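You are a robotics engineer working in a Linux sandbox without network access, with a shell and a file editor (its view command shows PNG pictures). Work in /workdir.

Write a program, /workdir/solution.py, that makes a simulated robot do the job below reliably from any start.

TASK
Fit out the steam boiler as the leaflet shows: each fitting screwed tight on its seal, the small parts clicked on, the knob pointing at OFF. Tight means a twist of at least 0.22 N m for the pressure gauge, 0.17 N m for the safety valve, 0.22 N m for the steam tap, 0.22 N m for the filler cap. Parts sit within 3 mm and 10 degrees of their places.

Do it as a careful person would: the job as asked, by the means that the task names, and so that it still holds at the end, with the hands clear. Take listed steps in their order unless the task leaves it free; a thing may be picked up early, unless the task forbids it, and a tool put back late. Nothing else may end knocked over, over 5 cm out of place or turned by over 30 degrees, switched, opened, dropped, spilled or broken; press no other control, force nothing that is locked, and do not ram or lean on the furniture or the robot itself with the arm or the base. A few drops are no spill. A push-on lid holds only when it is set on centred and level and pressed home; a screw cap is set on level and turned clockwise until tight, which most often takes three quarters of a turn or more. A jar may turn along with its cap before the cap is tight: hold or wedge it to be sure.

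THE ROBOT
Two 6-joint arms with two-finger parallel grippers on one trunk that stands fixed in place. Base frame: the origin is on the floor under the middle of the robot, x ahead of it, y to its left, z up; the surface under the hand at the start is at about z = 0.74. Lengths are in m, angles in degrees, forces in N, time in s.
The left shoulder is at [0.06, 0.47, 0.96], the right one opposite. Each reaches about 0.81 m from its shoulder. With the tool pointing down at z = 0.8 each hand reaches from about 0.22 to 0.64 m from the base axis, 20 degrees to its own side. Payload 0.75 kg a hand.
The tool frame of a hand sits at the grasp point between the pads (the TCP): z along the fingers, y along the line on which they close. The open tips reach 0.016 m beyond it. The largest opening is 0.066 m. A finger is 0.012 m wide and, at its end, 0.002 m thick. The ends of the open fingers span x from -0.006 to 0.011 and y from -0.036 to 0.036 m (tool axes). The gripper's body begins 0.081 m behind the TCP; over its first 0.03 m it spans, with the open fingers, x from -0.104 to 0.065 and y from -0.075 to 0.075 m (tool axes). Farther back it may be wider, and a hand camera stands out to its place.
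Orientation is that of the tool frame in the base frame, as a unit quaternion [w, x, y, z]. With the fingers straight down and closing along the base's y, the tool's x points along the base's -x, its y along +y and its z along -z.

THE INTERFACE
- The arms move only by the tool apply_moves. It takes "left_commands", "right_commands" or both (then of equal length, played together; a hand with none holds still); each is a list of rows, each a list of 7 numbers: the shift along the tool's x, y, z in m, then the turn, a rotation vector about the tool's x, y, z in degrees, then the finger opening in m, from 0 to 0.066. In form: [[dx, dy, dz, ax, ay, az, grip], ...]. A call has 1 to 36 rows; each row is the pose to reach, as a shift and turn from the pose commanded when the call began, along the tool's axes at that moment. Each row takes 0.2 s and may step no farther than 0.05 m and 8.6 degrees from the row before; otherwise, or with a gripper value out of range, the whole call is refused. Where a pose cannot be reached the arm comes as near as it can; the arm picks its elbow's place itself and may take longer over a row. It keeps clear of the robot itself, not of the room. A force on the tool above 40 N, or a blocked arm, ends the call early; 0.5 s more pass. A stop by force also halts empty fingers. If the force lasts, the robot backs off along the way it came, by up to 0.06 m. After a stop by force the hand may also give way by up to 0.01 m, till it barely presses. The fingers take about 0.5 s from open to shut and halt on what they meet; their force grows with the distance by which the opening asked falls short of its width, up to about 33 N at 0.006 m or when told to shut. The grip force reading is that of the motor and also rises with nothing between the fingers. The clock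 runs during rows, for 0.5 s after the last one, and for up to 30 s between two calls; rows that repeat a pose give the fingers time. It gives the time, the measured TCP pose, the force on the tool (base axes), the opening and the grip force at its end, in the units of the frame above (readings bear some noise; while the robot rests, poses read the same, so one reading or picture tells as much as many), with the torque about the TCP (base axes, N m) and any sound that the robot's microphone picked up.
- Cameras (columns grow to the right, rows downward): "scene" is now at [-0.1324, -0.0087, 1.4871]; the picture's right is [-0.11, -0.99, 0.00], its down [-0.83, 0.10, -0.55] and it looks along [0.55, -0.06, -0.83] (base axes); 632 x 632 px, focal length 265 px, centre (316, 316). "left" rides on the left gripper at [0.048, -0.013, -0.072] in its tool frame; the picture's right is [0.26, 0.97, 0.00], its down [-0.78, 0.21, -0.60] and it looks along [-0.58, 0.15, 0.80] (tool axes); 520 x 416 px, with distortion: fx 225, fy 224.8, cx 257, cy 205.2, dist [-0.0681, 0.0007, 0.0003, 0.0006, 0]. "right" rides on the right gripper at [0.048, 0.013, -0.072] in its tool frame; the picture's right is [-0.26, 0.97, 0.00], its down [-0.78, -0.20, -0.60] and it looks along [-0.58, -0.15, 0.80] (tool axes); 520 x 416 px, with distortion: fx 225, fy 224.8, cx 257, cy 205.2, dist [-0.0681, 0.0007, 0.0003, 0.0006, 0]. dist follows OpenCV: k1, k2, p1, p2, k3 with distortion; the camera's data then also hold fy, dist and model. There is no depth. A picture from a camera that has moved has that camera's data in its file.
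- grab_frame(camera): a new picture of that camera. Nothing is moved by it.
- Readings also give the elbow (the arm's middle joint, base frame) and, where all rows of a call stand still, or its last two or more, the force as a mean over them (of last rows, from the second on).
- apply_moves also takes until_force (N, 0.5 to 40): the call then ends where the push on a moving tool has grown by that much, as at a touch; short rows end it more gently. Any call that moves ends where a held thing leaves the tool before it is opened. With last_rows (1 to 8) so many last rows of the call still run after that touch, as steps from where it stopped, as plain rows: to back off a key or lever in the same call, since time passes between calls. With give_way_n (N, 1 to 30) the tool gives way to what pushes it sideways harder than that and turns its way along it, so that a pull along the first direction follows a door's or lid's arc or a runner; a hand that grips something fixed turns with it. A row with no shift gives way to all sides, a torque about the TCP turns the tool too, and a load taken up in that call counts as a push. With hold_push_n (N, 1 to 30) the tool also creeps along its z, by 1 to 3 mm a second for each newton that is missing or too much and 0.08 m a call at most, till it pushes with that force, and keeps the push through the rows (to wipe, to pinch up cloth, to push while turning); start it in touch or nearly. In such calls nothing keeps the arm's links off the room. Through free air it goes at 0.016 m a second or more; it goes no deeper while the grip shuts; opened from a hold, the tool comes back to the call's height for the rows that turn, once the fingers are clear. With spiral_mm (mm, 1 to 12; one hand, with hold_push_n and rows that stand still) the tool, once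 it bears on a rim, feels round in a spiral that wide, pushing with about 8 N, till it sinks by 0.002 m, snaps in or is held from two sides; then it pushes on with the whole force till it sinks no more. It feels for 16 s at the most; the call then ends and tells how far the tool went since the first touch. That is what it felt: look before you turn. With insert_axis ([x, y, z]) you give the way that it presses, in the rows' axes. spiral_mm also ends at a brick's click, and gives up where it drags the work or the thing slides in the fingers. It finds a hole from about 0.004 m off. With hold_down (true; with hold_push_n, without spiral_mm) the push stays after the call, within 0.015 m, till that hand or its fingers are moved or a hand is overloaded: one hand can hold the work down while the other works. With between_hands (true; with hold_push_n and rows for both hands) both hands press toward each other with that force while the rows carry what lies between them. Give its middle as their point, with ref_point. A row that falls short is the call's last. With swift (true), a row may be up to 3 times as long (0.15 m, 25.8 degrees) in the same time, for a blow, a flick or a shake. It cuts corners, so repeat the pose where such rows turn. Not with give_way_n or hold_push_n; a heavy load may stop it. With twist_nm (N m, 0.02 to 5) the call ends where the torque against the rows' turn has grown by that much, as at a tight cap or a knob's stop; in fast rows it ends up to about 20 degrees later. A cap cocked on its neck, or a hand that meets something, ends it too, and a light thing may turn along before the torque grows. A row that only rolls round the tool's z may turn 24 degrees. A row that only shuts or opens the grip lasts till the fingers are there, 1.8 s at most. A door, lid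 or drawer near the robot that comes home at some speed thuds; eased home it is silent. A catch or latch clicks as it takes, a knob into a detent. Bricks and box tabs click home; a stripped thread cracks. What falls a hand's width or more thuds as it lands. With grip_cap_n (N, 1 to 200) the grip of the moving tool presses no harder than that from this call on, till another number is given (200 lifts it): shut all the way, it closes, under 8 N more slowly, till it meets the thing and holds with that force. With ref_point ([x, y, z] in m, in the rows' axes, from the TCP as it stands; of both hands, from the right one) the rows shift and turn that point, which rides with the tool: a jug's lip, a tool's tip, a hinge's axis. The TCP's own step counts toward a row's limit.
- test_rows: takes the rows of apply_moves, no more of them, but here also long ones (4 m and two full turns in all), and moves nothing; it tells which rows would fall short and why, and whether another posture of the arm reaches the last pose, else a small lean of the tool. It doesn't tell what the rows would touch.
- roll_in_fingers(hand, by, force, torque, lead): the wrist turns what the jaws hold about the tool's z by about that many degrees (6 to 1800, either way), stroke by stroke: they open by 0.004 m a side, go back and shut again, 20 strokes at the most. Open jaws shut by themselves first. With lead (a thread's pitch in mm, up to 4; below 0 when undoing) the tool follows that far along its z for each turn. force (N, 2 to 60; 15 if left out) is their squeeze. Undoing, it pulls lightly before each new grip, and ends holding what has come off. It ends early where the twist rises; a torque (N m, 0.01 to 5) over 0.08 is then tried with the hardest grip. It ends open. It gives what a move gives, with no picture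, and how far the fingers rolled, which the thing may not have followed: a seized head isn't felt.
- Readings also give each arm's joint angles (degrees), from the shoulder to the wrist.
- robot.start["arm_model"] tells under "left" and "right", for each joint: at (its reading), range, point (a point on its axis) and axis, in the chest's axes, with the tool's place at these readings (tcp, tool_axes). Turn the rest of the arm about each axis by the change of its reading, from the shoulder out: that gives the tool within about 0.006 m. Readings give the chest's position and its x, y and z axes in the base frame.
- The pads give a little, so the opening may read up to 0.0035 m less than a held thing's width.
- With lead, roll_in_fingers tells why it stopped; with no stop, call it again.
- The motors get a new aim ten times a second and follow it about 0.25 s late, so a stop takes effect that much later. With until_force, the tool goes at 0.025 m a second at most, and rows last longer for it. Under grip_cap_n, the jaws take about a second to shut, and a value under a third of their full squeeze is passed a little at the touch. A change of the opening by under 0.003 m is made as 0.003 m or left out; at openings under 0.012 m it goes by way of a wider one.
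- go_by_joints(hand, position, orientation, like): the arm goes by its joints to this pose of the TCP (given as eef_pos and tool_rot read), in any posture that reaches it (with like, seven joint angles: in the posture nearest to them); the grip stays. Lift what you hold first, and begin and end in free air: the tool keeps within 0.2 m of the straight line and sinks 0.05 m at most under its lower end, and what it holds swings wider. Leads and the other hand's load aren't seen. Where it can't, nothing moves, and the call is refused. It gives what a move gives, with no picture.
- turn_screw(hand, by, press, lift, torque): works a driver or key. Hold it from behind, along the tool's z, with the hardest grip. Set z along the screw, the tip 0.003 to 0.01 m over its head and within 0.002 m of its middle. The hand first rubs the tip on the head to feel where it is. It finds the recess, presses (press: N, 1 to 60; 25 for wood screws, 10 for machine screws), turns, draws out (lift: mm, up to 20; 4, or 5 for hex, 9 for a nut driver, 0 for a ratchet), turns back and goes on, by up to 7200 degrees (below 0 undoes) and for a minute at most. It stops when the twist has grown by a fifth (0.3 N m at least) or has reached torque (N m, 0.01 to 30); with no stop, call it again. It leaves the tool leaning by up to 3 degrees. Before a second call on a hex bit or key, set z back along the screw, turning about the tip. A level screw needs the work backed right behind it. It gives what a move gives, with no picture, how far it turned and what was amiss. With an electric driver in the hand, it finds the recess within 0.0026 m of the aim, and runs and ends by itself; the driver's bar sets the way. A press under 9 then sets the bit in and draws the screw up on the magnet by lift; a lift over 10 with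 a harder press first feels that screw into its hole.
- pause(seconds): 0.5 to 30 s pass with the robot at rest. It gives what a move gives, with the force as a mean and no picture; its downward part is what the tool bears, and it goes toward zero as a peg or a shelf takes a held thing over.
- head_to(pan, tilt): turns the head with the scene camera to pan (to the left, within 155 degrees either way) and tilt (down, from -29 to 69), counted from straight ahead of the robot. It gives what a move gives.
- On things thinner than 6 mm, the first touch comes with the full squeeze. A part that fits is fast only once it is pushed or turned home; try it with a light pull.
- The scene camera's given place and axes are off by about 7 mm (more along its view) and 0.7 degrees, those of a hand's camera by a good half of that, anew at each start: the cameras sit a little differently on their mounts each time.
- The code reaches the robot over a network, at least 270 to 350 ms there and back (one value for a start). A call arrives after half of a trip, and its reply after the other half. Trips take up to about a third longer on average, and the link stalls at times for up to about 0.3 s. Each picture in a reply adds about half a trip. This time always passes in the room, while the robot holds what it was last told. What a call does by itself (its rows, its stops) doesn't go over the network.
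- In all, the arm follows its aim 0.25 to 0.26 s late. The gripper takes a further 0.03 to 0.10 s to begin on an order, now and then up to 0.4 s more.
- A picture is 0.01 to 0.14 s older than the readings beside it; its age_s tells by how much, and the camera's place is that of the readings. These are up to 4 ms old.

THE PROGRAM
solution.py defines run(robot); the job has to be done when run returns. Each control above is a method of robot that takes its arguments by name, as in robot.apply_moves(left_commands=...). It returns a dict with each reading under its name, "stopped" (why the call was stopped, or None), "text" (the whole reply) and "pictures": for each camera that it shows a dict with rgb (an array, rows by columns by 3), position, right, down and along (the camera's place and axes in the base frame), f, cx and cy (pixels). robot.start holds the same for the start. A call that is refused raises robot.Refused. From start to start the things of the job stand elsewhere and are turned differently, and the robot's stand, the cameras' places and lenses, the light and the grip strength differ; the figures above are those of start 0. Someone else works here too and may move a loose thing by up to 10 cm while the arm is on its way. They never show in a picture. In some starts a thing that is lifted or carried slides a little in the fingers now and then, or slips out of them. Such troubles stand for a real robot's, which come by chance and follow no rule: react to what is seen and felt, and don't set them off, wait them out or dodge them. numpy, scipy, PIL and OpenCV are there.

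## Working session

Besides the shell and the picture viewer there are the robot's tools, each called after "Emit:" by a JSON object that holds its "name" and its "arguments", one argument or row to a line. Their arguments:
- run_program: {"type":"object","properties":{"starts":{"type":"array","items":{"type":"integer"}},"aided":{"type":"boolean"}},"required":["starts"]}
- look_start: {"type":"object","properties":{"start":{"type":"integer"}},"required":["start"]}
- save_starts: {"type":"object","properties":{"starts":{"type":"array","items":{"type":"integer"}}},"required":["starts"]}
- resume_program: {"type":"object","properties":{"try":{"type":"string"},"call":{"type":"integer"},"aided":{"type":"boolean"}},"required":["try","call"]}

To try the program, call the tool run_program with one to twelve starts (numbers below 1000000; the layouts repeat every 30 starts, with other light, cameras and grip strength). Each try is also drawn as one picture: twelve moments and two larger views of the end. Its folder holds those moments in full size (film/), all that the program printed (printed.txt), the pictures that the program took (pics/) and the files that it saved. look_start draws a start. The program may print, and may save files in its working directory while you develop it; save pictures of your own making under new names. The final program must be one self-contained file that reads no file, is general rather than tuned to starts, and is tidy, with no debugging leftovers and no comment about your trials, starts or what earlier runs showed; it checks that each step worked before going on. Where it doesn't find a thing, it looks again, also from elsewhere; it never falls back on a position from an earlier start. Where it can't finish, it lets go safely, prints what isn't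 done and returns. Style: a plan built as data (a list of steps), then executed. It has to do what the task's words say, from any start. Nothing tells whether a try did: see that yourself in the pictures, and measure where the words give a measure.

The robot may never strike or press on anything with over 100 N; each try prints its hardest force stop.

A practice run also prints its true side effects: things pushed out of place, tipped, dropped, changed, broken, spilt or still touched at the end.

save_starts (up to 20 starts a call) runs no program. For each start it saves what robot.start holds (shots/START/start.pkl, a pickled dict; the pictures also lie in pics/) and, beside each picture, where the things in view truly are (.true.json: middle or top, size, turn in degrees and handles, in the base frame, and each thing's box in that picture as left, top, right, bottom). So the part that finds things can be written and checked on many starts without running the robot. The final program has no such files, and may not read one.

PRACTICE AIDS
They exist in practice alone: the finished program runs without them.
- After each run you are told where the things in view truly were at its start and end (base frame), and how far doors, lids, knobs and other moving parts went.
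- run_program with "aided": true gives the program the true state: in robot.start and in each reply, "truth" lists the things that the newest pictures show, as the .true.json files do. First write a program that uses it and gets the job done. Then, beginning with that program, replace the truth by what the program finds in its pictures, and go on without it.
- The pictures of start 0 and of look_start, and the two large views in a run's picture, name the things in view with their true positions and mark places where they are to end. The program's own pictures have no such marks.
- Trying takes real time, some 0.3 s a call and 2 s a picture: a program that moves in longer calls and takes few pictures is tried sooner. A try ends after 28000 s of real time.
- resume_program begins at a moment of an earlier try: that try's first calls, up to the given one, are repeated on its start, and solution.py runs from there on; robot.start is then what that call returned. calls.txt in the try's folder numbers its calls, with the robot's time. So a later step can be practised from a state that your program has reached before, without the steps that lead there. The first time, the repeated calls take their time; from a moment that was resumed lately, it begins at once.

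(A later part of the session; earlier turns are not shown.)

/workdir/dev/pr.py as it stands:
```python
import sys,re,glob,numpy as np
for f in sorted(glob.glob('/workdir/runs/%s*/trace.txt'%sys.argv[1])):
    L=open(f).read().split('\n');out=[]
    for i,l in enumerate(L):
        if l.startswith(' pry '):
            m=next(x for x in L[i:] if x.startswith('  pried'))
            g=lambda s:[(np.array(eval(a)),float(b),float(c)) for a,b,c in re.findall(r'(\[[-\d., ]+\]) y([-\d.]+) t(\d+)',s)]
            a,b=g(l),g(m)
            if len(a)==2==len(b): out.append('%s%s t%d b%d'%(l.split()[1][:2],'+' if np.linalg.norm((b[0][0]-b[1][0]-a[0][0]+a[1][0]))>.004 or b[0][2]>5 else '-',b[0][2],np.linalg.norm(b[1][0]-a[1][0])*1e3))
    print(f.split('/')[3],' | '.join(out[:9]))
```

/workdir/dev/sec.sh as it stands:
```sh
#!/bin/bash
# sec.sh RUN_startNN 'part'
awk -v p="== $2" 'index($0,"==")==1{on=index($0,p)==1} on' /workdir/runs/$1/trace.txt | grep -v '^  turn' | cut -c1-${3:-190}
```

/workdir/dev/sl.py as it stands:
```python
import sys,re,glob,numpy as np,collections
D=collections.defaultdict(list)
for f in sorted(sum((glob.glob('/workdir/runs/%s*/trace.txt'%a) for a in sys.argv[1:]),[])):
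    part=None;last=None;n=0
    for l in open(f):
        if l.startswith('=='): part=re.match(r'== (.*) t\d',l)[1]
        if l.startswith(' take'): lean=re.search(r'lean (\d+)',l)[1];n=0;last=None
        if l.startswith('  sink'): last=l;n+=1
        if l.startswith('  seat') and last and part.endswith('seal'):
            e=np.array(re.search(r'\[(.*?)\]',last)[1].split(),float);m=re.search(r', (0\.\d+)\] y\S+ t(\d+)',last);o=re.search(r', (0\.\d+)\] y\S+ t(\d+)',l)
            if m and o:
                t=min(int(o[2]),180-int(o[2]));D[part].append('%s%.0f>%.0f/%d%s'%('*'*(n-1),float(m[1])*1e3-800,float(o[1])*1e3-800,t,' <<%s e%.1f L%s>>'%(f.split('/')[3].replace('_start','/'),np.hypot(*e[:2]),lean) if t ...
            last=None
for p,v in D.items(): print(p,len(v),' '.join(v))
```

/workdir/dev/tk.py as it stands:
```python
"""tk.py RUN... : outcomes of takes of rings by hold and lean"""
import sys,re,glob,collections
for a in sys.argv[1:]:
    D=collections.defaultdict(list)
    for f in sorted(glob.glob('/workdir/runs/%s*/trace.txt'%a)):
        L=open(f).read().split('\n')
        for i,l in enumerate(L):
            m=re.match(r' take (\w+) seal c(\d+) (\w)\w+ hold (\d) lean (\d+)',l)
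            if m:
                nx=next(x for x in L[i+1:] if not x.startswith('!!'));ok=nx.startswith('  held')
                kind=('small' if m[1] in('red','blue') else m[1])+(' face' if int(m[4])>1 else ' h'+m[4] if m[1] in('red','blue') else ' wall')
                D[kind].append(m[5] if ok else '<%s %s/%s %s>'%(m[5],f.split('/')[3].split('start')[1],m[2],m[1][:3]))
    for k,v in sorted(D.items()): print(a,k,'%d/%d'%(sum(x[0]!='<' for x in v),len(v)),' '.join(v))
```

Emit:
{"name": "run_program", "arguments": {
  "starts": [123,137,139,135,150,152,164,102],
  "aided": true
}}

```text
start 123: the program ran to its end; ended at 980 s after 594 calls; force stops 0; side effects: none; picture: runs/093_start123/film.png
truly, at the start (base frame, m): blue seal middle [0.525, 0.284, 0.764], turned -96.0 degrees; red seal middle [0.518, 0.215, 0.764], turned -96.0 degrees; green seal middle [0.6, 0.277, 0.764], turned -96.0 degrees; black seal middle [0.593, 0.207, 0.764], turned -96.0 degrees; strainer middle [0.365, 0.198, 0.759], turned -171.0 degrees; pressure gauge middle [0.68, -0.437, 0.762], turned -82.0 degrees; safety valve middle [0.655, -0.26, 0.753], turned 134.0 degrees; steam tap middle [0.36, -0.508, 0.751], turned -130.0 degrees; filler cap middle [0.564, -0.52, 0.763], turned -152.0 degrees; red handwheel middle [0.465, -0.489, 0.748], turned -86.0 degrees; red lamp lens middle [0.48, 0.363, 0.748], turned 23.0 degrees; green lamp lens middle [0.403, 0.263, 0.748], turned -41.0 degrees; heat knob middle [0.363, -0.137, 0.75], turned -179.0 degrees; blue outlet stopper middle [0.347, 0.147, 0.75], turned 113.0 degrees; seal board middle [0.561, 0.246, 0.754], turned -96.0 degrees; stopper stand middle [0.355, -0.255, 0.75], turned -90.0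 degrees
truly, at the end (base frame, m): blue seal middle [0.544, 0.055, 0.847], turned -172.0 degrees; red seal middle [0.546, -0.044, 0.847], turned -79.0 degrees; green seal middle [0.546, -0.145, 0.847], turned -173.0 degrees; black seal middle [0.452, 0.055, 0.847], turned -90.0 degrees; strainer middle [0.365, 0.198, 0.759], turned -171.0 degrees; pressure gauge middle [0.68, -0.437, 0.762], turned -82.0 degrees; safety valve middle [0.655, -0.26, 0.753], turned 134.0 degrees; steam tap middle [0.36, -0.508, 0.751], turned -130.0 degrees; filler cap middle [0.564, -0.52, 0.763], turned -152.0 degrees; red handwheel middle [0.465, -0.489, 0.748], turned -86.0 degrees; red lamp lens middle [0.48, 0.363, 0.748], turned 23.0 degrees; green lamp lens middle [0.403, 0.263, 0.748], turned -41.0 degrees; heat knob middle [0.363, -0.137, 0.75], turned -179.0 degrees; blue outlet stopper middle [0.347, 0.147, 0.75], turned 113.0 degrees; stopper stand middle [0.355, -0.255, 0.75], turned -90.0 degrees; fitting board middle [0.537, -0.354, 0.75], turned -99.0 degrees
END t980 cpu 112 c594

start 137: the program ran to its end; ended at 1430 s after 845 calls; force stops 0; side effects: none; picture: runs/093_start137/film.png
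truly, at the start (base frame, m): blue seal middle [0.38, 0.309, 0.764], turned -82.0 degrees; red seal middle [0.39, 0.239, 0.764], turned -82.0 degrees; green seal middle [0.454, 0.319, 0.764], turned -82.0 degrees; black seal middle [0.464, 0.25, 0.764], turned -82.0 degrees; strainer middle [0.487, 0.415, 0.759], turned 53.0 degrees; pressure gauge middle [0.587, -0.222, 0.762], turned -86.0 degrees; safety valve middle [0.571, -0.362, 0.763], turned 40.0 degrees; steam tap middle [0.635, -0.504, 0.751], turned -139.0 degrees; filler cap middle [0.344, -0.39, 0.763], turned 74.0 degrees; red handwheel middle [0.344, -0.104, 0.748], turned 23.0 degrees; red lamp lens middle [0.345, -0.015, 0.748], turned 101.0 degrees; green lamp lens middle [0.349, 0.066, 0.748], turned 67.0 degrees; heat knob middle [0.421, -0.256, 0.75], turned 79.0 degrees; blue outlet stopper middle [0.531, -0.246, 0.75], turned 49.0 degrees; seal board middle [0.424, 0.28, 0.754], turned -82.0 degrees; stopper stand middle [0.355, -0.255, 0.75], turned -90.0 degrees
truly, at the end (base frame, m): blue seal middle [0.545, 0.054, 0.85], turned 53.0 degrees; red seal middle [0.545, -0.045, 0.847], turned 87.0 degrees; green seal middle [0.545, -0.145, 0.847], turned -119.0 degrees; black seal middle [0.453, 0.054, 0.847], turned 73.0 degrees; strainer middle [0.487, 0.415, 0.759], turned 53.0 degrees; pressure gauge middle [0.587, -0.222, 0.762], turned -86.0 degrees; safety valve middle [0.571, -0.362, 0.763], turned 40.0 degrees; steam tap middle [0.635, -0.504, 0.751], turned -139.0 degrees; filler cap middle [0.344, -0.39, 0.763], turned 74.0 degrees; red handwheel middle [0.344, -0.104, 0.748], turned 23.0 degrees; red lamp lens middle [0.345, -0.015, 0.748], turned 101.0 degrees; green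 lamp lens middle [0.354, 0.12, 0.748], turned 68.0 degrees; heat knob middle [0.421, -0.256, 0.75], turned 79.0 degrees; blue outlet stopper middle [0.531, -0.246, 0.75], turned 49.0 degrees; stopper stand middle [0.355, -0.255, 0.75], turned -90.0 degrees; seal board middle [0.418, 0.271, 0.754], turned -84.0 degrees
END t1430 cpu 105 c845 green seal +1; blue seal FAILED

start 139: the program ran to its end; ended at 923 s after 573 calls; force stops 0; side effects: none; picture: runs/093_start139/film.png
truly, at the start (base frame, m): blue seal middle [0.46, 0.4, 0.764], turned -90.0 degrees; red seal middle [0.46, 0.33, 0.764], turned -90.0 degrees; green seal middle [0.535, 0.4, 0.764], turned -90.0 degrees; black seal middle [0.535, 0.33, 0.764], turned -90.0 degrees; strainer middle [0.348, 0.356, 0.759], turned -2.0 degrees; pressure gauge middle [0.291, 0.05, 0.762], turned -156.0 degrees; safety valve middle [0.629, -0.188, 0.753], turned -87.0 degrees; steam tap middle [0.411, -0.326, 0.754], turned -17.0 degrees; filler cap middle [0.4, -0.199, 0.768], turned -25.0 degrees; red handwheel middle [0.304, -0.227, 0.748], turned -54.0 degrees; red lamp lens middle [0.455, 0.521, 0.748], turned 139.0 degrees; heat knob middle [0.27, -0.366, 0.75], turned 110.0 degrees; blue outlet stopper middle [0.295, 0.17, 0.75], turned -167.0 degrees; stopper stand middle [0.305, -0.155, 0.75], turned -90.0 degrees; seal board middle [0.5, 0.365, 0.754], turned -90.0 degrees; fitting board middle [0.506, -0.269, 0.75], turned -85.0 degrees
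truly, at the end (base frame, m): 
END t923 cpu 109 c573 green seal +1

start 135: the program ran to its end; ended at 1098 s after 668 calls; force stops 1, the hardest at 40 N; side effects: none; picture: runs/093_start135/film.png
truly, at the start (base frame, m): red seal middle [0.449, 0.272, 0.764], turned -85.0 degrees; green seal middle [0.518, 0.348, 0.764], turned -85.0 degrees; black seal middle [0.523, 0.278, 0.764], turned -85.0 degrees; strainer middle [0.336, 0.214, 0.759], turned 31.0 degrees; pressure gauge middle [0.306, -0.06, 0.762], turned 142.0 degrees; safety valve middle [0.448, -0.229, 0.753], turned 105.0 degrees; steam tap middle [0.419, -0.442, 0.751], turned 64.0 degrees; filler cap middle [0.291, -0.376, 0.763], turned 170.0 degrees; red handwheel middle [0.582, -0.503, 0.748], turned -18.0 degrees; red lamp lens middle [0.274, 0.042, 0.748], turned 52.0 degrees; green lamp lens middle [0.407, 0.193, 0.748], turned 29.0 degrees; heat knob middle [0.372, -0.345, 0.75], turned 140.0 degrees; blue outlet stopper middle [0.656, -0.178, 0.75], turned 98.0 degrees; stopper stand middle [0.305, -0.255, 0.75], turned -90.0 degrees; fitting board middle [0.505, -0.325, 0.75], turned -80.0 degrees; seal board middle [0.486, 0.31, 0.754], turned -85.0 degrees
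truly, at the end (base frame, m): blue seal middle [0.495, 0.055, 0.849], turned 89.0 degrees; black seal middle [0.403, 0.055, 0.847], turned -169.0 degrees; strainer middle [0.336, 0.214, 0.759], turned 31.0 degrees; pressure gauge middle [0.306, -0.06, 0.762], turned 142.0 degrees; safety valve middle [0.448, -0.229, 0.753], turned 105.0 degrees; steam tap middle [0.419, -0.442, 0.751], turned 64.0 degrees; filler cap middle [0.291, -0.376, 0.763], turned 170.0 degrees; red handwheel middle [0.582, -0.503, 0.748], turned -18.0 degrees; red lamp lens middle [0.274, 0.042, 0.748], turned 52.0 degrees; green lamp lens middle [0.407, 0.193, 0.748], turned 29.0 degrees; heat knob middle [0.372, -0.345, 0.75], turned 140.0 degrees; blue outlet stopper middle [0.656, -0.178, 0.75], turned 98.0 degrees; stopper stand middle [0.305, -0.255, 0.75], turned -90.0 degrees; seal board middle [0.49, 0.317, 0.754], turned -83.0 degrees; fitting board middle [0.505, -0.325, 0.75], turned -80.0 degrees
END t1098 cpu 108 c668 green seal FAILED

start 150: the program ran to its end; ended at 816 s after 482 calls; force stops 0; side effects: none; picture: runs/093_start150/film.png
truly, at the start (base frame, m): red seal middle [0.421, 0.317, 0.764], turned -118.0 degrees; green seal middle [0.52, 0.344, 0.764], turned -118.0 degrees; black seal middle [0.487, 0.282, 0.764], turned -118.0 degrees; strainer middle [0.291, 0.23, 0.759], turned 105.0 degrees; pressure gauge middle [0.568, -0.437, 0.762], turned 49.0 degrees; safety valve middle [0.642, -0.297, 0.753], turned 118.0 degrees; steam tap middle [0.306, -0.402, 0.751], turned 27.0 degrees; filler cap middle [0.57, -0.311, 0.773], turned 96.0 degrees; red handwheel middle [0.374, -0.261, 0.748], turned -95.0 degrees; green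 lamp lens middle [0.317, -0.006, 0.748], turned -40.0 degrees; heat knob middle [0.69, -0.181, 0.75], turned -176.0 degrees; blue outlet stopper middle [0.388, -0.465, 0.75], turned -123.0 degrees; stopper stand middle [0.305, -0.205, 0.75], turned -90.0 degrees; fitting board middle [0.5, -0.305, 0.75], turned -90.0 degrees; seal board middle [0.473, 0.329, 0.754], turned -118.0 degrees
truly, at the end (base frame, m): blue seal middle [0.494, 0.106, 0.847], turned 40.0 degrees; red seal middle [0.495, 0.005, 0.847], turned 72.0 degrees; green seal middle [0.495, -0.094, 0.847], turned 154.0 degrees; black seal middle [0.403, 0.104, 0.847], turned -36.0 degrees; strainer middle [0.291, 0.23, 0.759], turned 105.0 degrees; pressure gauge middle [0.568, -0.437, 0.762], turned 49.0 degrees; safety valve middle [0.642, -0.297, 0.753], turned 118.0 degrees; steam tap middle [0.306, -0.402, 0.751], turned 27.0 degrees; filler cap middle [0.57, -0.311, 0.773], turned 96.0 degrees; red handwheel middle [0.374, -0.261, 0.748], turned -95.0 degrees; red lamp lens middle [0.598, 0.043, 0.748], turned 179.0 degrees; green lamp lens middle [0.317, -0.006, 0.748], turned -40.0 degrees; heat knob middle [0.69, -0.181, 0.75], turned -176.0 degrees; blue outlet stopper middle [0.388, -0.465, 0.75], turned -123.0 degrees; seal board middle [0.47, 0.322, 0.754], turned -117.0 degrees; stopper stand middle [0.305, -0.205, 0.75], turned -90.0 degrees
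END t816 cpu 98 c482

start 152: the program ran to its end; ended at 966 s after 557 calls; force stops 2, the hardest at 40 N; side effects: none; picture: runs/093_start152/film.png
truly, at the start (base frame, m): blue seal middle [0.54, 0.315, 0.764], turned -68.0 degrees; red seal middle [0.566, 0.25, 0.764], turned -68.0 degrees; green seal middle [0.61, 0.343, 0.764], turned -68.0 degrees; black seal middle [0.636, 0.278, 0.764], turned -68.0 degrees; strainer middle [0.333, 0.272, 0.759], turned -127.0 degrees; pressure gauge middle [0.337, -0.143, 0.762], turned 113.0 degrees; safety valve middle [0.58, -0.449, 0.763], turned -31.0 degrees; steam tap middle [0.666, -0.078, 0.751], turned -86.0 degrees; filler cap middle [0.606, -0.383, 0.773], turned -116.0 degrees; red handwheel middle [0.528, -0.553, 0.748], turned -112.0 degrees; red lamp lens middle [0.327, 0.062, 0.748], turned -59.0 degrees; green lamp lens middle [0.562, 0.145, 0.748], turned 55.0 degrees; heat knob middle [0.336, -0.434, 0.75], turned 135.0 degrees; blue outlet stopper middle [0.421, -0.275, 0.75], turned 83.0 degrees; stopper stand middle [0.355, -0.255, 0.75], turned -90.0 degrees; fitting board middle [0.577, -0.393, 0.75], turned -90.0 degrees
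truly, at the end (base frame, m): blue seal middle [0.544, 0.055, 0.847], turned -146.0 degrees; red seal middle [0.546, -0.044, 0.847], turned -60.0 degrees; green seal middle [0.546, -0.145, 0.847], turned 173.0 degrees; black seal middle [0.454, 0.054, 0.847], turned -31.0 degrees; strainer middle [0.333, 0.272, 0.759], turned -127.0 degrees; pressure gauge middle [0.337, -0.143, 0.762], turned 113.0 degrees; safety valve middle [0.58, -0.449, 0.763], turned -31.0 degrees; steam tap middle [0.666, -0.078, 0.751], turned -86.0 degrees; filler cap middle [0.606, -0.383, 0.773], turned -116.0 degrees; red handwheel middle [0.528, -0.553, 0.748], turned -112.0 degrees; red lamp lens middle [0.327, 0.062, 0.748], turned -59.0 degrees; green lamp lens middle [0.562, 0.145, 0.748], turned 55.0 degrees; heat knob middle [0.336, -0.434, 0.75], turned 135.0 degrees; blue outlet stopper middle [0.421, -0.275, 0.75], turned 83.0 degrees; stopper stand middle [0.355, -0.255, 0.75], turned -90.0 degrees; fitting board middle [0.577, -0.393, 0.75], turned -90.0 degrees
END t966 cpu 92 c557

start 164: the program ran to its end; ended at 886 s after 516 calls; force stops 0; side effects: none; picture: runs/093_start164/film.png
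truly, at the start (base frame, m): blue seal middle [0.483, 0.463, 0.764], turned -63.0 degrees; red seal middle [0.515, 0.4, 0.764], turned -63.0 degrees; green seal middle [0.551, 0.496, 0.764], turned -63.0 degrees; black seal middle [0.582, 0.434, 0.764], turned -63.0 degrees; strainer middle [0.306, 0.284, 0.759], turned 25.0 degrees; pressure gauge middle [0.594, -0.116, 0.772], turned -124.0 degrees; safety valve middle [0.4, -0.085, 0.752], turned -14.0 degrees; steam tap middle [0.44, -0.319, 0.751], turned -168.0 degrees; filler cap middle [0.6, 0.006, 0.763], turned 81.0 degrees; red handwheel middle [0.315, -0.243, 0.748], turned 25.0 degrees; red lamp lens middle [0.449, 0.318, 0.748], turned 90.0 degrees; heat knob middle [0.285, -0.033, 0.75], turned 53.0 degrees; blue outlet stopper middle [0.377, -0.06, 0.75], turned -77.0 degrees; stopper stand middle [0.305, -0.105, 0.75], turned -90.0 degrees; seal board middle [0.535, 0.449, 0.754], turned -63.0 degrees; fitting board middle [0.526, -0.185, 0.75], turned -86.0 degrees
truly, at the end (base frame, m): blue seal middle [0.495, 0.205, 0.847], turned 169.0 degrees; red seal middle [0.495, 0.105, 0.847], turned 60.0 degrees; green seal middle [0.496, 0.005, 0.847], turned -134.0 degrees; black seal middle [0.402, 0.205, 0.847], turned -175.0 degrees; strainer middle [0.306, 0.284, 0.759], turned 25.0 degrees; pressure gauge middle [0.594, -0.116, 0.772], turned -124.0 degrees; safety valve middle [0.4, -0.085, 0.752], turned -14.0 degrees; steam tap middle [0.44, -0.319, 0.751], turned -168.0 degrees; filler cap middle [0.6, 0.006, 0.763], turned 81.0 degrees; red handwheel middle [0.315, -0.243, 0.748], turned 25.0 degrees; red lamp lens middle [0.449, 0.318, 0.748], turned 90.0 degrees; green lamp lens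 middle [0.601, 0.176, 0.748], turned 128.0 degrees; heat knob middle [0.285, -0.033, 0.75], turned 53.0 degrees; blue outlet stopper middle [0.377, -0.06, 0.75], turned -77.0 degrees; seal board middle [0.536, 0.454, 0.754], turned -61.0 degrees; stopper stand middle [0.305, -0.105, 0.75], turned -90.0 degrees
END t886 cpu 103 c516 green seal +2

start 102: the program ran to its end; ended at 1025 s after 614 calls; force stops 0; side effects: none; picture: runs/093_start102/film.png
truly, at the start (base frame, m): blue seal middle [0.474, 0.241, 0.764], turned -56.0 degrees; red seal middle [0.513, 0.183, 0.764], turned -56.0 degrees; green seal middle [0.536, 0.283, 0.764], turned -56.0 degrees; black seal middle [0.575, 0.225, 0.764], turned -56.0 degrees; pressure gauge middle [0.517, -0.556, 0.762], turned 164.0 degrees; safety valve middle [0.292, -0.462, 0.753], turned 103.0 degrees; filler cap middle [0.543, -0.359, 0.773], turned 73.0 degrees; red handwheel middle [0.595, -0.281, 0.748], turned 69.0 degrees; red lamp lens middle [0.298, -0.049, 0.748], turned 77.0 degrees; green lamp lens middle [0.361, 0.182, 0.748], turned 171.0 degrees; heat knob middle [0.631, -0.444, 0.75], turned 156.0 degrees; blue outlet stopper middle [0.277, -0.167, 0.75], turned -116.0 degrees; stopper stand middle [0.305, -0.305, 0.75], turned -90.0 degrees; seal board middle [0.527, 0.234, 0.754], turned -56.0 degrees
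truly, at the end (base frame, m): blue seal middle [0.496, 0.005, 0.847], turned -99.0 degrees; red seal middle [0.494, -0.095, 0.847], turned -160.0 degrees; green seal middle [0.495, -0.194, 0.847], turned 1.0 degrees; black seal middle [0.404, 0.005, 0.847], turned -71.0 degrees; strainer middle [0.581, -0.01, 0.759], turned -166.0 degrees; pressure gauge middle [0.517, -0.556, 0.762], turned 164.0 degrees; safety valve middle [0.292, -0.462, 0.753], turned 103.0 degrees; steam tap middle [0.6, -0.208, 0.751], turned 18.0 degrees; filler cap middle [0.543, -0.359, 0.773], turned 73.0 degrees; red handwheel middle [0.595, -0.281, 0.748], turned 69.0 degrees; red lamp lens middle [0.298, -0.049, 0.748], turned 77.0 degrees; green lamp lens middle [0.361, 0.182, 0.748], turned 171.0 degrees; heat knob middle [0.631, -0.444, 0.75], turned 156.0 degrees; blue outlet stopper middle [0.277, -0.167, 0.75], turned -116.0 degrees; stopper stand middle [0.305, -0.305, 0.75], turned -90.0 degrees; fitting board middle [0.5, -0.405, 0.75], turned -90.0 degrees
END t1025 cpu 102 c614 red seal +1
```

```bash
cd /workdir && grep -E ', try |^FAILED|Traceback|^!!' runs/093_*/trace.txt | cut -c10-135; python dev/pr.py 093; python dev/sl.py 093; python dev/tk.py 093; dev/sec.sh 093_start137 'blue seal' 150 | head -32; dev/sec.sh 093_start135 'green seal' 150
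```

```text
start102/trace.txt:red seal, try 1: something is in the way of the left hand
start135/trace.txt:green seal, try 1: the left arm was stopped: stopped in row 2 (left hand): the held thing left the tool; th
start135/trace.txt:green seal, try 2: the fingers missed the green seal
start135/trace.txt:green seal, try 3: the green seal is not on its stud
start135/trace.txt:green seal, try 4: the fingers missed the green seal
start135/trace.txt:FAILED green seal
start135/trace.txt:!! 556 stopped in row 2 (left hand): the force on the tool passed its limit at 40 N (the readings
start137/trace.txt:green seal, try 1: the fingers missed the green seal
start137/trace.txt:blue seal, try 1: something is in the way of the left hand
start137/trace.txt:blue seal, try 2: something is in the way of the left hand
start137/trace.txt:blue seal, try 3: the blue seal is not seen on its site
start137/trace.txt:blue seal, try 4: the blue seal is not seen on its site
start137/trace.txt:FAILED blue seal
start139/trace.txt:green seal, try 1: the left arm was stopped: stopped in row 8 (left hand): the held thing left the tool; th
start152/trace.txt:!! 226 stopped in row 1 (right hand): the force on the tool passed its limit at 40 N (the reading
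start152/trace.txt:!! 468 stopped in row 2 (left hand): the force on the tool passed its limit at 40 N (the readings
start164/trace.txt:green seal, try 1: the left arm was stopped: stopped in row 8 (left hand): the held thing left the tool; th
start164/trace.txt:green seal, try 2: the fingers missed the green seal
093_start102 bl+ t14 b10 | bl+ t14 b13 | bl+ t29 b9 | gr+ t59 b1
093_start123 bl+ t30 b8 | gr+ t57 b3
093_start135 bl+ t29 b4 | gr+ t59 b6
093_start137 bl+ t30 b5 | gr+ t59 b1
093_start139 bl+ t30 b3 | gr+ t59 b5
093_start150 bl+ t30 b6 | gr+ t59 b2
093_start152 bl+ t29 b1 | gr+ t180 b0
093_start164 bl+ t31 b5 | gr+ t59 b5
black seal 8 73>47/0 74>72/2 73>67/18 *73>59/12 73>67/25 <<093/139 e0.4 L32>> *75>47/0 *73>71/1 *75>67/20
green seal 8 *65>63/1 *65>52/14 *65>60/43 <<093/135 e0.1 L7>> 65>62/7 63>51/11 64>61/10 *62>50/13 64>47/0
red seal 8 *62>62/19 62>62/3 *63>63/7 62>62/5 *-36>-36/0 62>62/2 63>63/2 *63>63/1
blue seal 8 63>63/2 *62>62/3 *63>63/3 *63>63/2 *-36>-36/0 *63>63/2 *63>63/2 62>62/2
093 black wall 8/8 32 26 29 31 32 30 36 30
093 green face 5/7 13 15 <14 135/187 gre> <32 135/342 gre> 13 14 14
093 green wall 12/15 7 8 15 7 <7 135/241 gre> 7 <15 137/219 gre> 15 54 45 15 15 44 <34 164/244 gre> 34
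093 small h0 16/16 45 30 37 30 30 23 38 30 23 8 30 20 38 29 15 1
093 small h1 1/1 45
== blue seal t743 c401
 take blue seal c401 left hold 0 lean 30 [0.375, 0.302, 0.764] y-83.0 t0
  held c423 w22.6 g7 [1.02] [ 0.1  0.1  0.1 -0.4 -0.2 -0.2] [0.376, 0.301, 0.813] y-83.0 t0
   sight c436 [-0.2  0.4  5.7 -0.8  0.1] [1.06] [0.545, 0.055, 0.869] y62.0 t1
   sight c458 [ 1.2  0.   6.4 -0.4 -0.2] [1.06] [0.546, 0.055, 0.87] y61.0 t2
  sink c466 n4 [ 0.3 -0.5  2.2 -0.6  0.1] w22.3 F10 [0.545, 0.055, 0.863] y61.0 t2 
  sink c471 n2 [-0.  -0.2  1.5  0.3  0.1] w22.3 F9 [0.545, 0.055, 0.863] y61.0 t2 
  seat c475 [-0.  -0.1 20.8] tilt 2.4 head -120 [0.545, 0.055, 0.863] y61.0 t2
  push c503 n13 left 10.5 click 0 l lean 31 [-0.4 -0.2] [0.545, 0.055, 0.858] y60.0 t19
  seat c507 [ 0.2 -0.1 14.5] tilt 1.2 head -120 [0.545, 0.055, 0.858] y60.0 t19
  push c539 n20 left 5.7 click 0 l lean 42 [-8.2  8.6] [0.545, 0.055, 0.851] y59.0 t20
  seat c543 [-0.2  0.  12.2] tilt 1.0 head -121 [0.545, 0.055, 0.851] y59.0 t20
blue seal, try 1: something is in the way of the left hand
  push c592 n16 left 66.9 click 0 l lean 33 [-2.9  4.7] [0.545, 0.055, 0.851] y58.0 t19
  seat c596 [ 0.8  0.4 20.2] tilt 21.1 head 10 [0.545, 0.055, 0.851] y58.0 t19
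  push c632 n17 left 67.6 click 0 l lean 40 [-4.4  3. ] [0.545, 0.055, 0.851] y58.0 t18
  seat c636 [ 0.5  1.1 20.3] tilt 20.4 head 6 [0.545, 0.055, 0.851] y58.0 t18
blue seal, try 2: something is in the way of the left hand
  push c691 n21 left 64.0 click 0 l lean 35 [-3.7  4.7] [0.545, 0.054, 0.85] y53.0 t3
  seat c695 [ 0.6  0.1 20.6] tilt 20.3 head -9 [0.545, 0.054, 0.85] y53.0 t3
  push c734 n17 left 58.7 click 0 l lean 36 [-2.7  5.9] [0.545, 0.054, 0.85] y53.0 t3
blue seal, try 3: the blue seal is not seen on its site
  push c788 n17 left 67.8 click 0 l lean 35 [-2.1  4.7] [0.545, 0.054, 0.85] y53.0 t3
  seat c792 [ 0.5  0.3 20.6] tilt 20.7 head -4 [0.545, 0.054, 0.85] y53.0 t3
  push c837 n18 left 63.7 click 0 l lean 36 [-3.4  4.7] [0.545, 0.054, 0.85] y53.0 t3
blue seal, try 4: the blue seal is not seen on its site
FAILED blue seal
END t1430 cpu 105 c845 green seal +1; blue seal FAILED
== green seal t324 c156
 pry green seal c156 [0.52, 0.352, 0.764] y-84.0 t0 [0.49, 0.314, 0.754] y-83.0 t0
  pried c187 (array([523., 340., 764.]), 59) [0.52, 0.338, 0.763] y-56.0 t59 [0.489, 0.308, 0.754] y-84.0 t0
 take green seal c187 left hold 2 lean 14 [0.52, 0.338, 0.763] y-56.0 t59
green seal, try 1: the left arm was stopped: stopped in row 2 (left hand): the held thing left the tool; the commanded pose is now the measured one
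  set c209 [341. 325. 742.] t0 [0.338, 0.332, 0.742] y-63.0 t0
 take green seal c217 left hold 0 lean 7 [0.338, 0.332, 0.742] y-63.0 t0
  held c231 w6.4 g29 [0.85] [-0.4  0.4  0.7  1.2 -0.2 -0.2] [0.336, 0.331, 0.789] y-65.0 t0
  set c241 [292.  -1. 741.] t0 [0.287, -0.002, 0.742] y158.0 t0
 take green seal c241 right hold 0 lean 7 [0.287, -0.002, 0.742] y158.0 t0
green seal, try 2: the fingers missed the green seal
 take green seal c262 right hold 1 lean 7 [0.287, -0.003, 0.742] y159.0 t0
  held c279 w6.7 g28 [0.89] [-0.3 -0.5 -1.6 -0.6 -0.1  0.1] [0.287, -0.006, 0.789] y159.0 t1
   sight c292 [-0.8 -0.3  2.2 -0.1  0.9] [0.93] [0.494, -0.145, 0.867] y-129.0 t1
   sight c315 [-0.3 -0.4  5.3  0.   1.1] [0.93] [0.496, -0.145, 0.87] y-128.0 t0
  sink c320 n4 [ 0.1 -0.1  1.7  0.   1. ] w6.4 F14 [0.496, -0.145, 0.865] y-128.0 t0 
  sink c328 n2 [-0.  -0.1  1.5  0.5  0.6] w6.4 F13 [0.495, -0.145, 0.865] y-128.0 t1 
  seat c332 [ 0.5 -1.3 17.2] tilt 42.0 head -53 [0.496, -0.148, 0.86] y-135.0 t43
green seal, try 3: the green seal is not on its stud
 take green seal c342 right hold 3 lean 32 [0.496, -0.148, 0.86] y-135.0 t43
green seal, try 4: the fingers missed the green seal
FAILED green seal
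```

```bash
cd /workdir && cp -r src dev/src_v14 && wc -l src/* && cat mk.sh && ls dev runs | head -200
```

```text
   114 src/a_geometry.py
   337 src/b_arm.py
   132 src/c_space.py
   131 src/d_solids.py
   219 src/e_vision.py
   210 src/f_things.py
   405 src/g_world.py
   110 src/h_moves.py
   216 src/i_grasps.py
   343 src/j_hands.py
   292 src/k_mates.py
    25 src/l_plan.py
    21 src/m_run.py
  2555 total
#!/bin/bash
# usage: mk.sh experiment.py  -> builds solution.py from src + recorder + experiment
cd /workdir && cat src/[a-y]_*.py dev/rec.py dev/hlp.py dev/$1 > solution.py && python3 -c "import ast;ast.parse(open('solution.py').read())"
dev:
T8.pkl
T8b.pkl
a.txt
a_geometry.py
b.txt
ba.py
base.py
bd.py
boil.py
boil2.py
br.py
bs.py
bs2.py
bs3.py
cache_fix0.pkl
cache_fix1.pkl
cache_fix10.pkl
cache_fix11.pkl
cache_fix12.pkl
cache_fix13.pkl
cache_fix14.pkl
cache_fix15.pkl
cache_fix16.pkl
cache_fix17.pkl
cache_fix18.pkl
cache_fix19.pkl
cache_fix2.pkl
cache_fix20.pkl
cache_fix21.pkl
cache_fix22.pkl
cache_fix23.pkl
cache_fix24.pkl
cache_fix25.pkl
cache_fix26.pkl
cache_fix27.pkl
cache_fix28.pkl
cache_fix29.pkl
cache_fix3.pkl
cache_fix4.pkl
cache_fix5.pkl
cache_fix6.pkl
cache_fix7.pkl
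cache_fix8.pkl
cache_fix9.pkl
cam.py
cases.py
cf.py
cl.py
crop.py
cs.py
e1.py
e10.py
e11.py
e12.py
e13.py
e14.py
e15.py
e16.py
e17.py
e18.py
e19.py
e2.py
e20.py
e21.py
e22.py
e23.py
e23a.py
e24.py
e25.py
e26.py
e27.py
e28.py
e29.py
e3.py
e30.py
e31.py
e32.py
e33.py
e34.py
e35.py
e36.py
e37.py
e4.py
e5.py
e6.py
e7.py
e8.py
e9.py
ed1.py
ed2.py
ed3.py
ed4.py
ed5.py
ed6.py
fake.py
fing.py
fing2.py
fits.py
gz.py
hlp.py
hlp_v1.py
ih.py
kba.py
kin.py
lay.py
lib.py
m.png
m2.png
mf.py
mont.py
off.py
p1.py
p8.pkl
pl.py
pm.py
pr.py
pv.py
rb.py
rc.py
rec.py
rs.py
se.py
sec.sh
shove0.py
show.py
sl.py
slips.py
src_v1
src_v10
src_v11
src_v12
src_v13
src_v14
src_v2
src_v3
src_v4
src_v5
src_v6
src_v7
src_v8
src_v9
sub.py
sv.py
t1.py
t10.py
t100.py
t11.py
t12.py
t13.py
t14.py
t15.py
t16.py
t17.py
t18.py
t19.py
t2.py
t20.py
t21.py
t22.py
t23.py
t24.py
t25.py
t26.py
t27.py
t28.py
t29.py
t3.py
t30.py
t31.py
t32.py
t33.py
t34.py
t35.py
t36.py
t37.py
t38.py
t39.py
t4.py
t40.py
t41.py
t42.py
t43.py
t44.py
t45.py
t46.py
t47.py
t48.py
t49.py
t5.py
t50.py
t51.py
t52.py
t53.py
t54.py
t55.py
t56.py
t57.py
t58.py
t6.py
```

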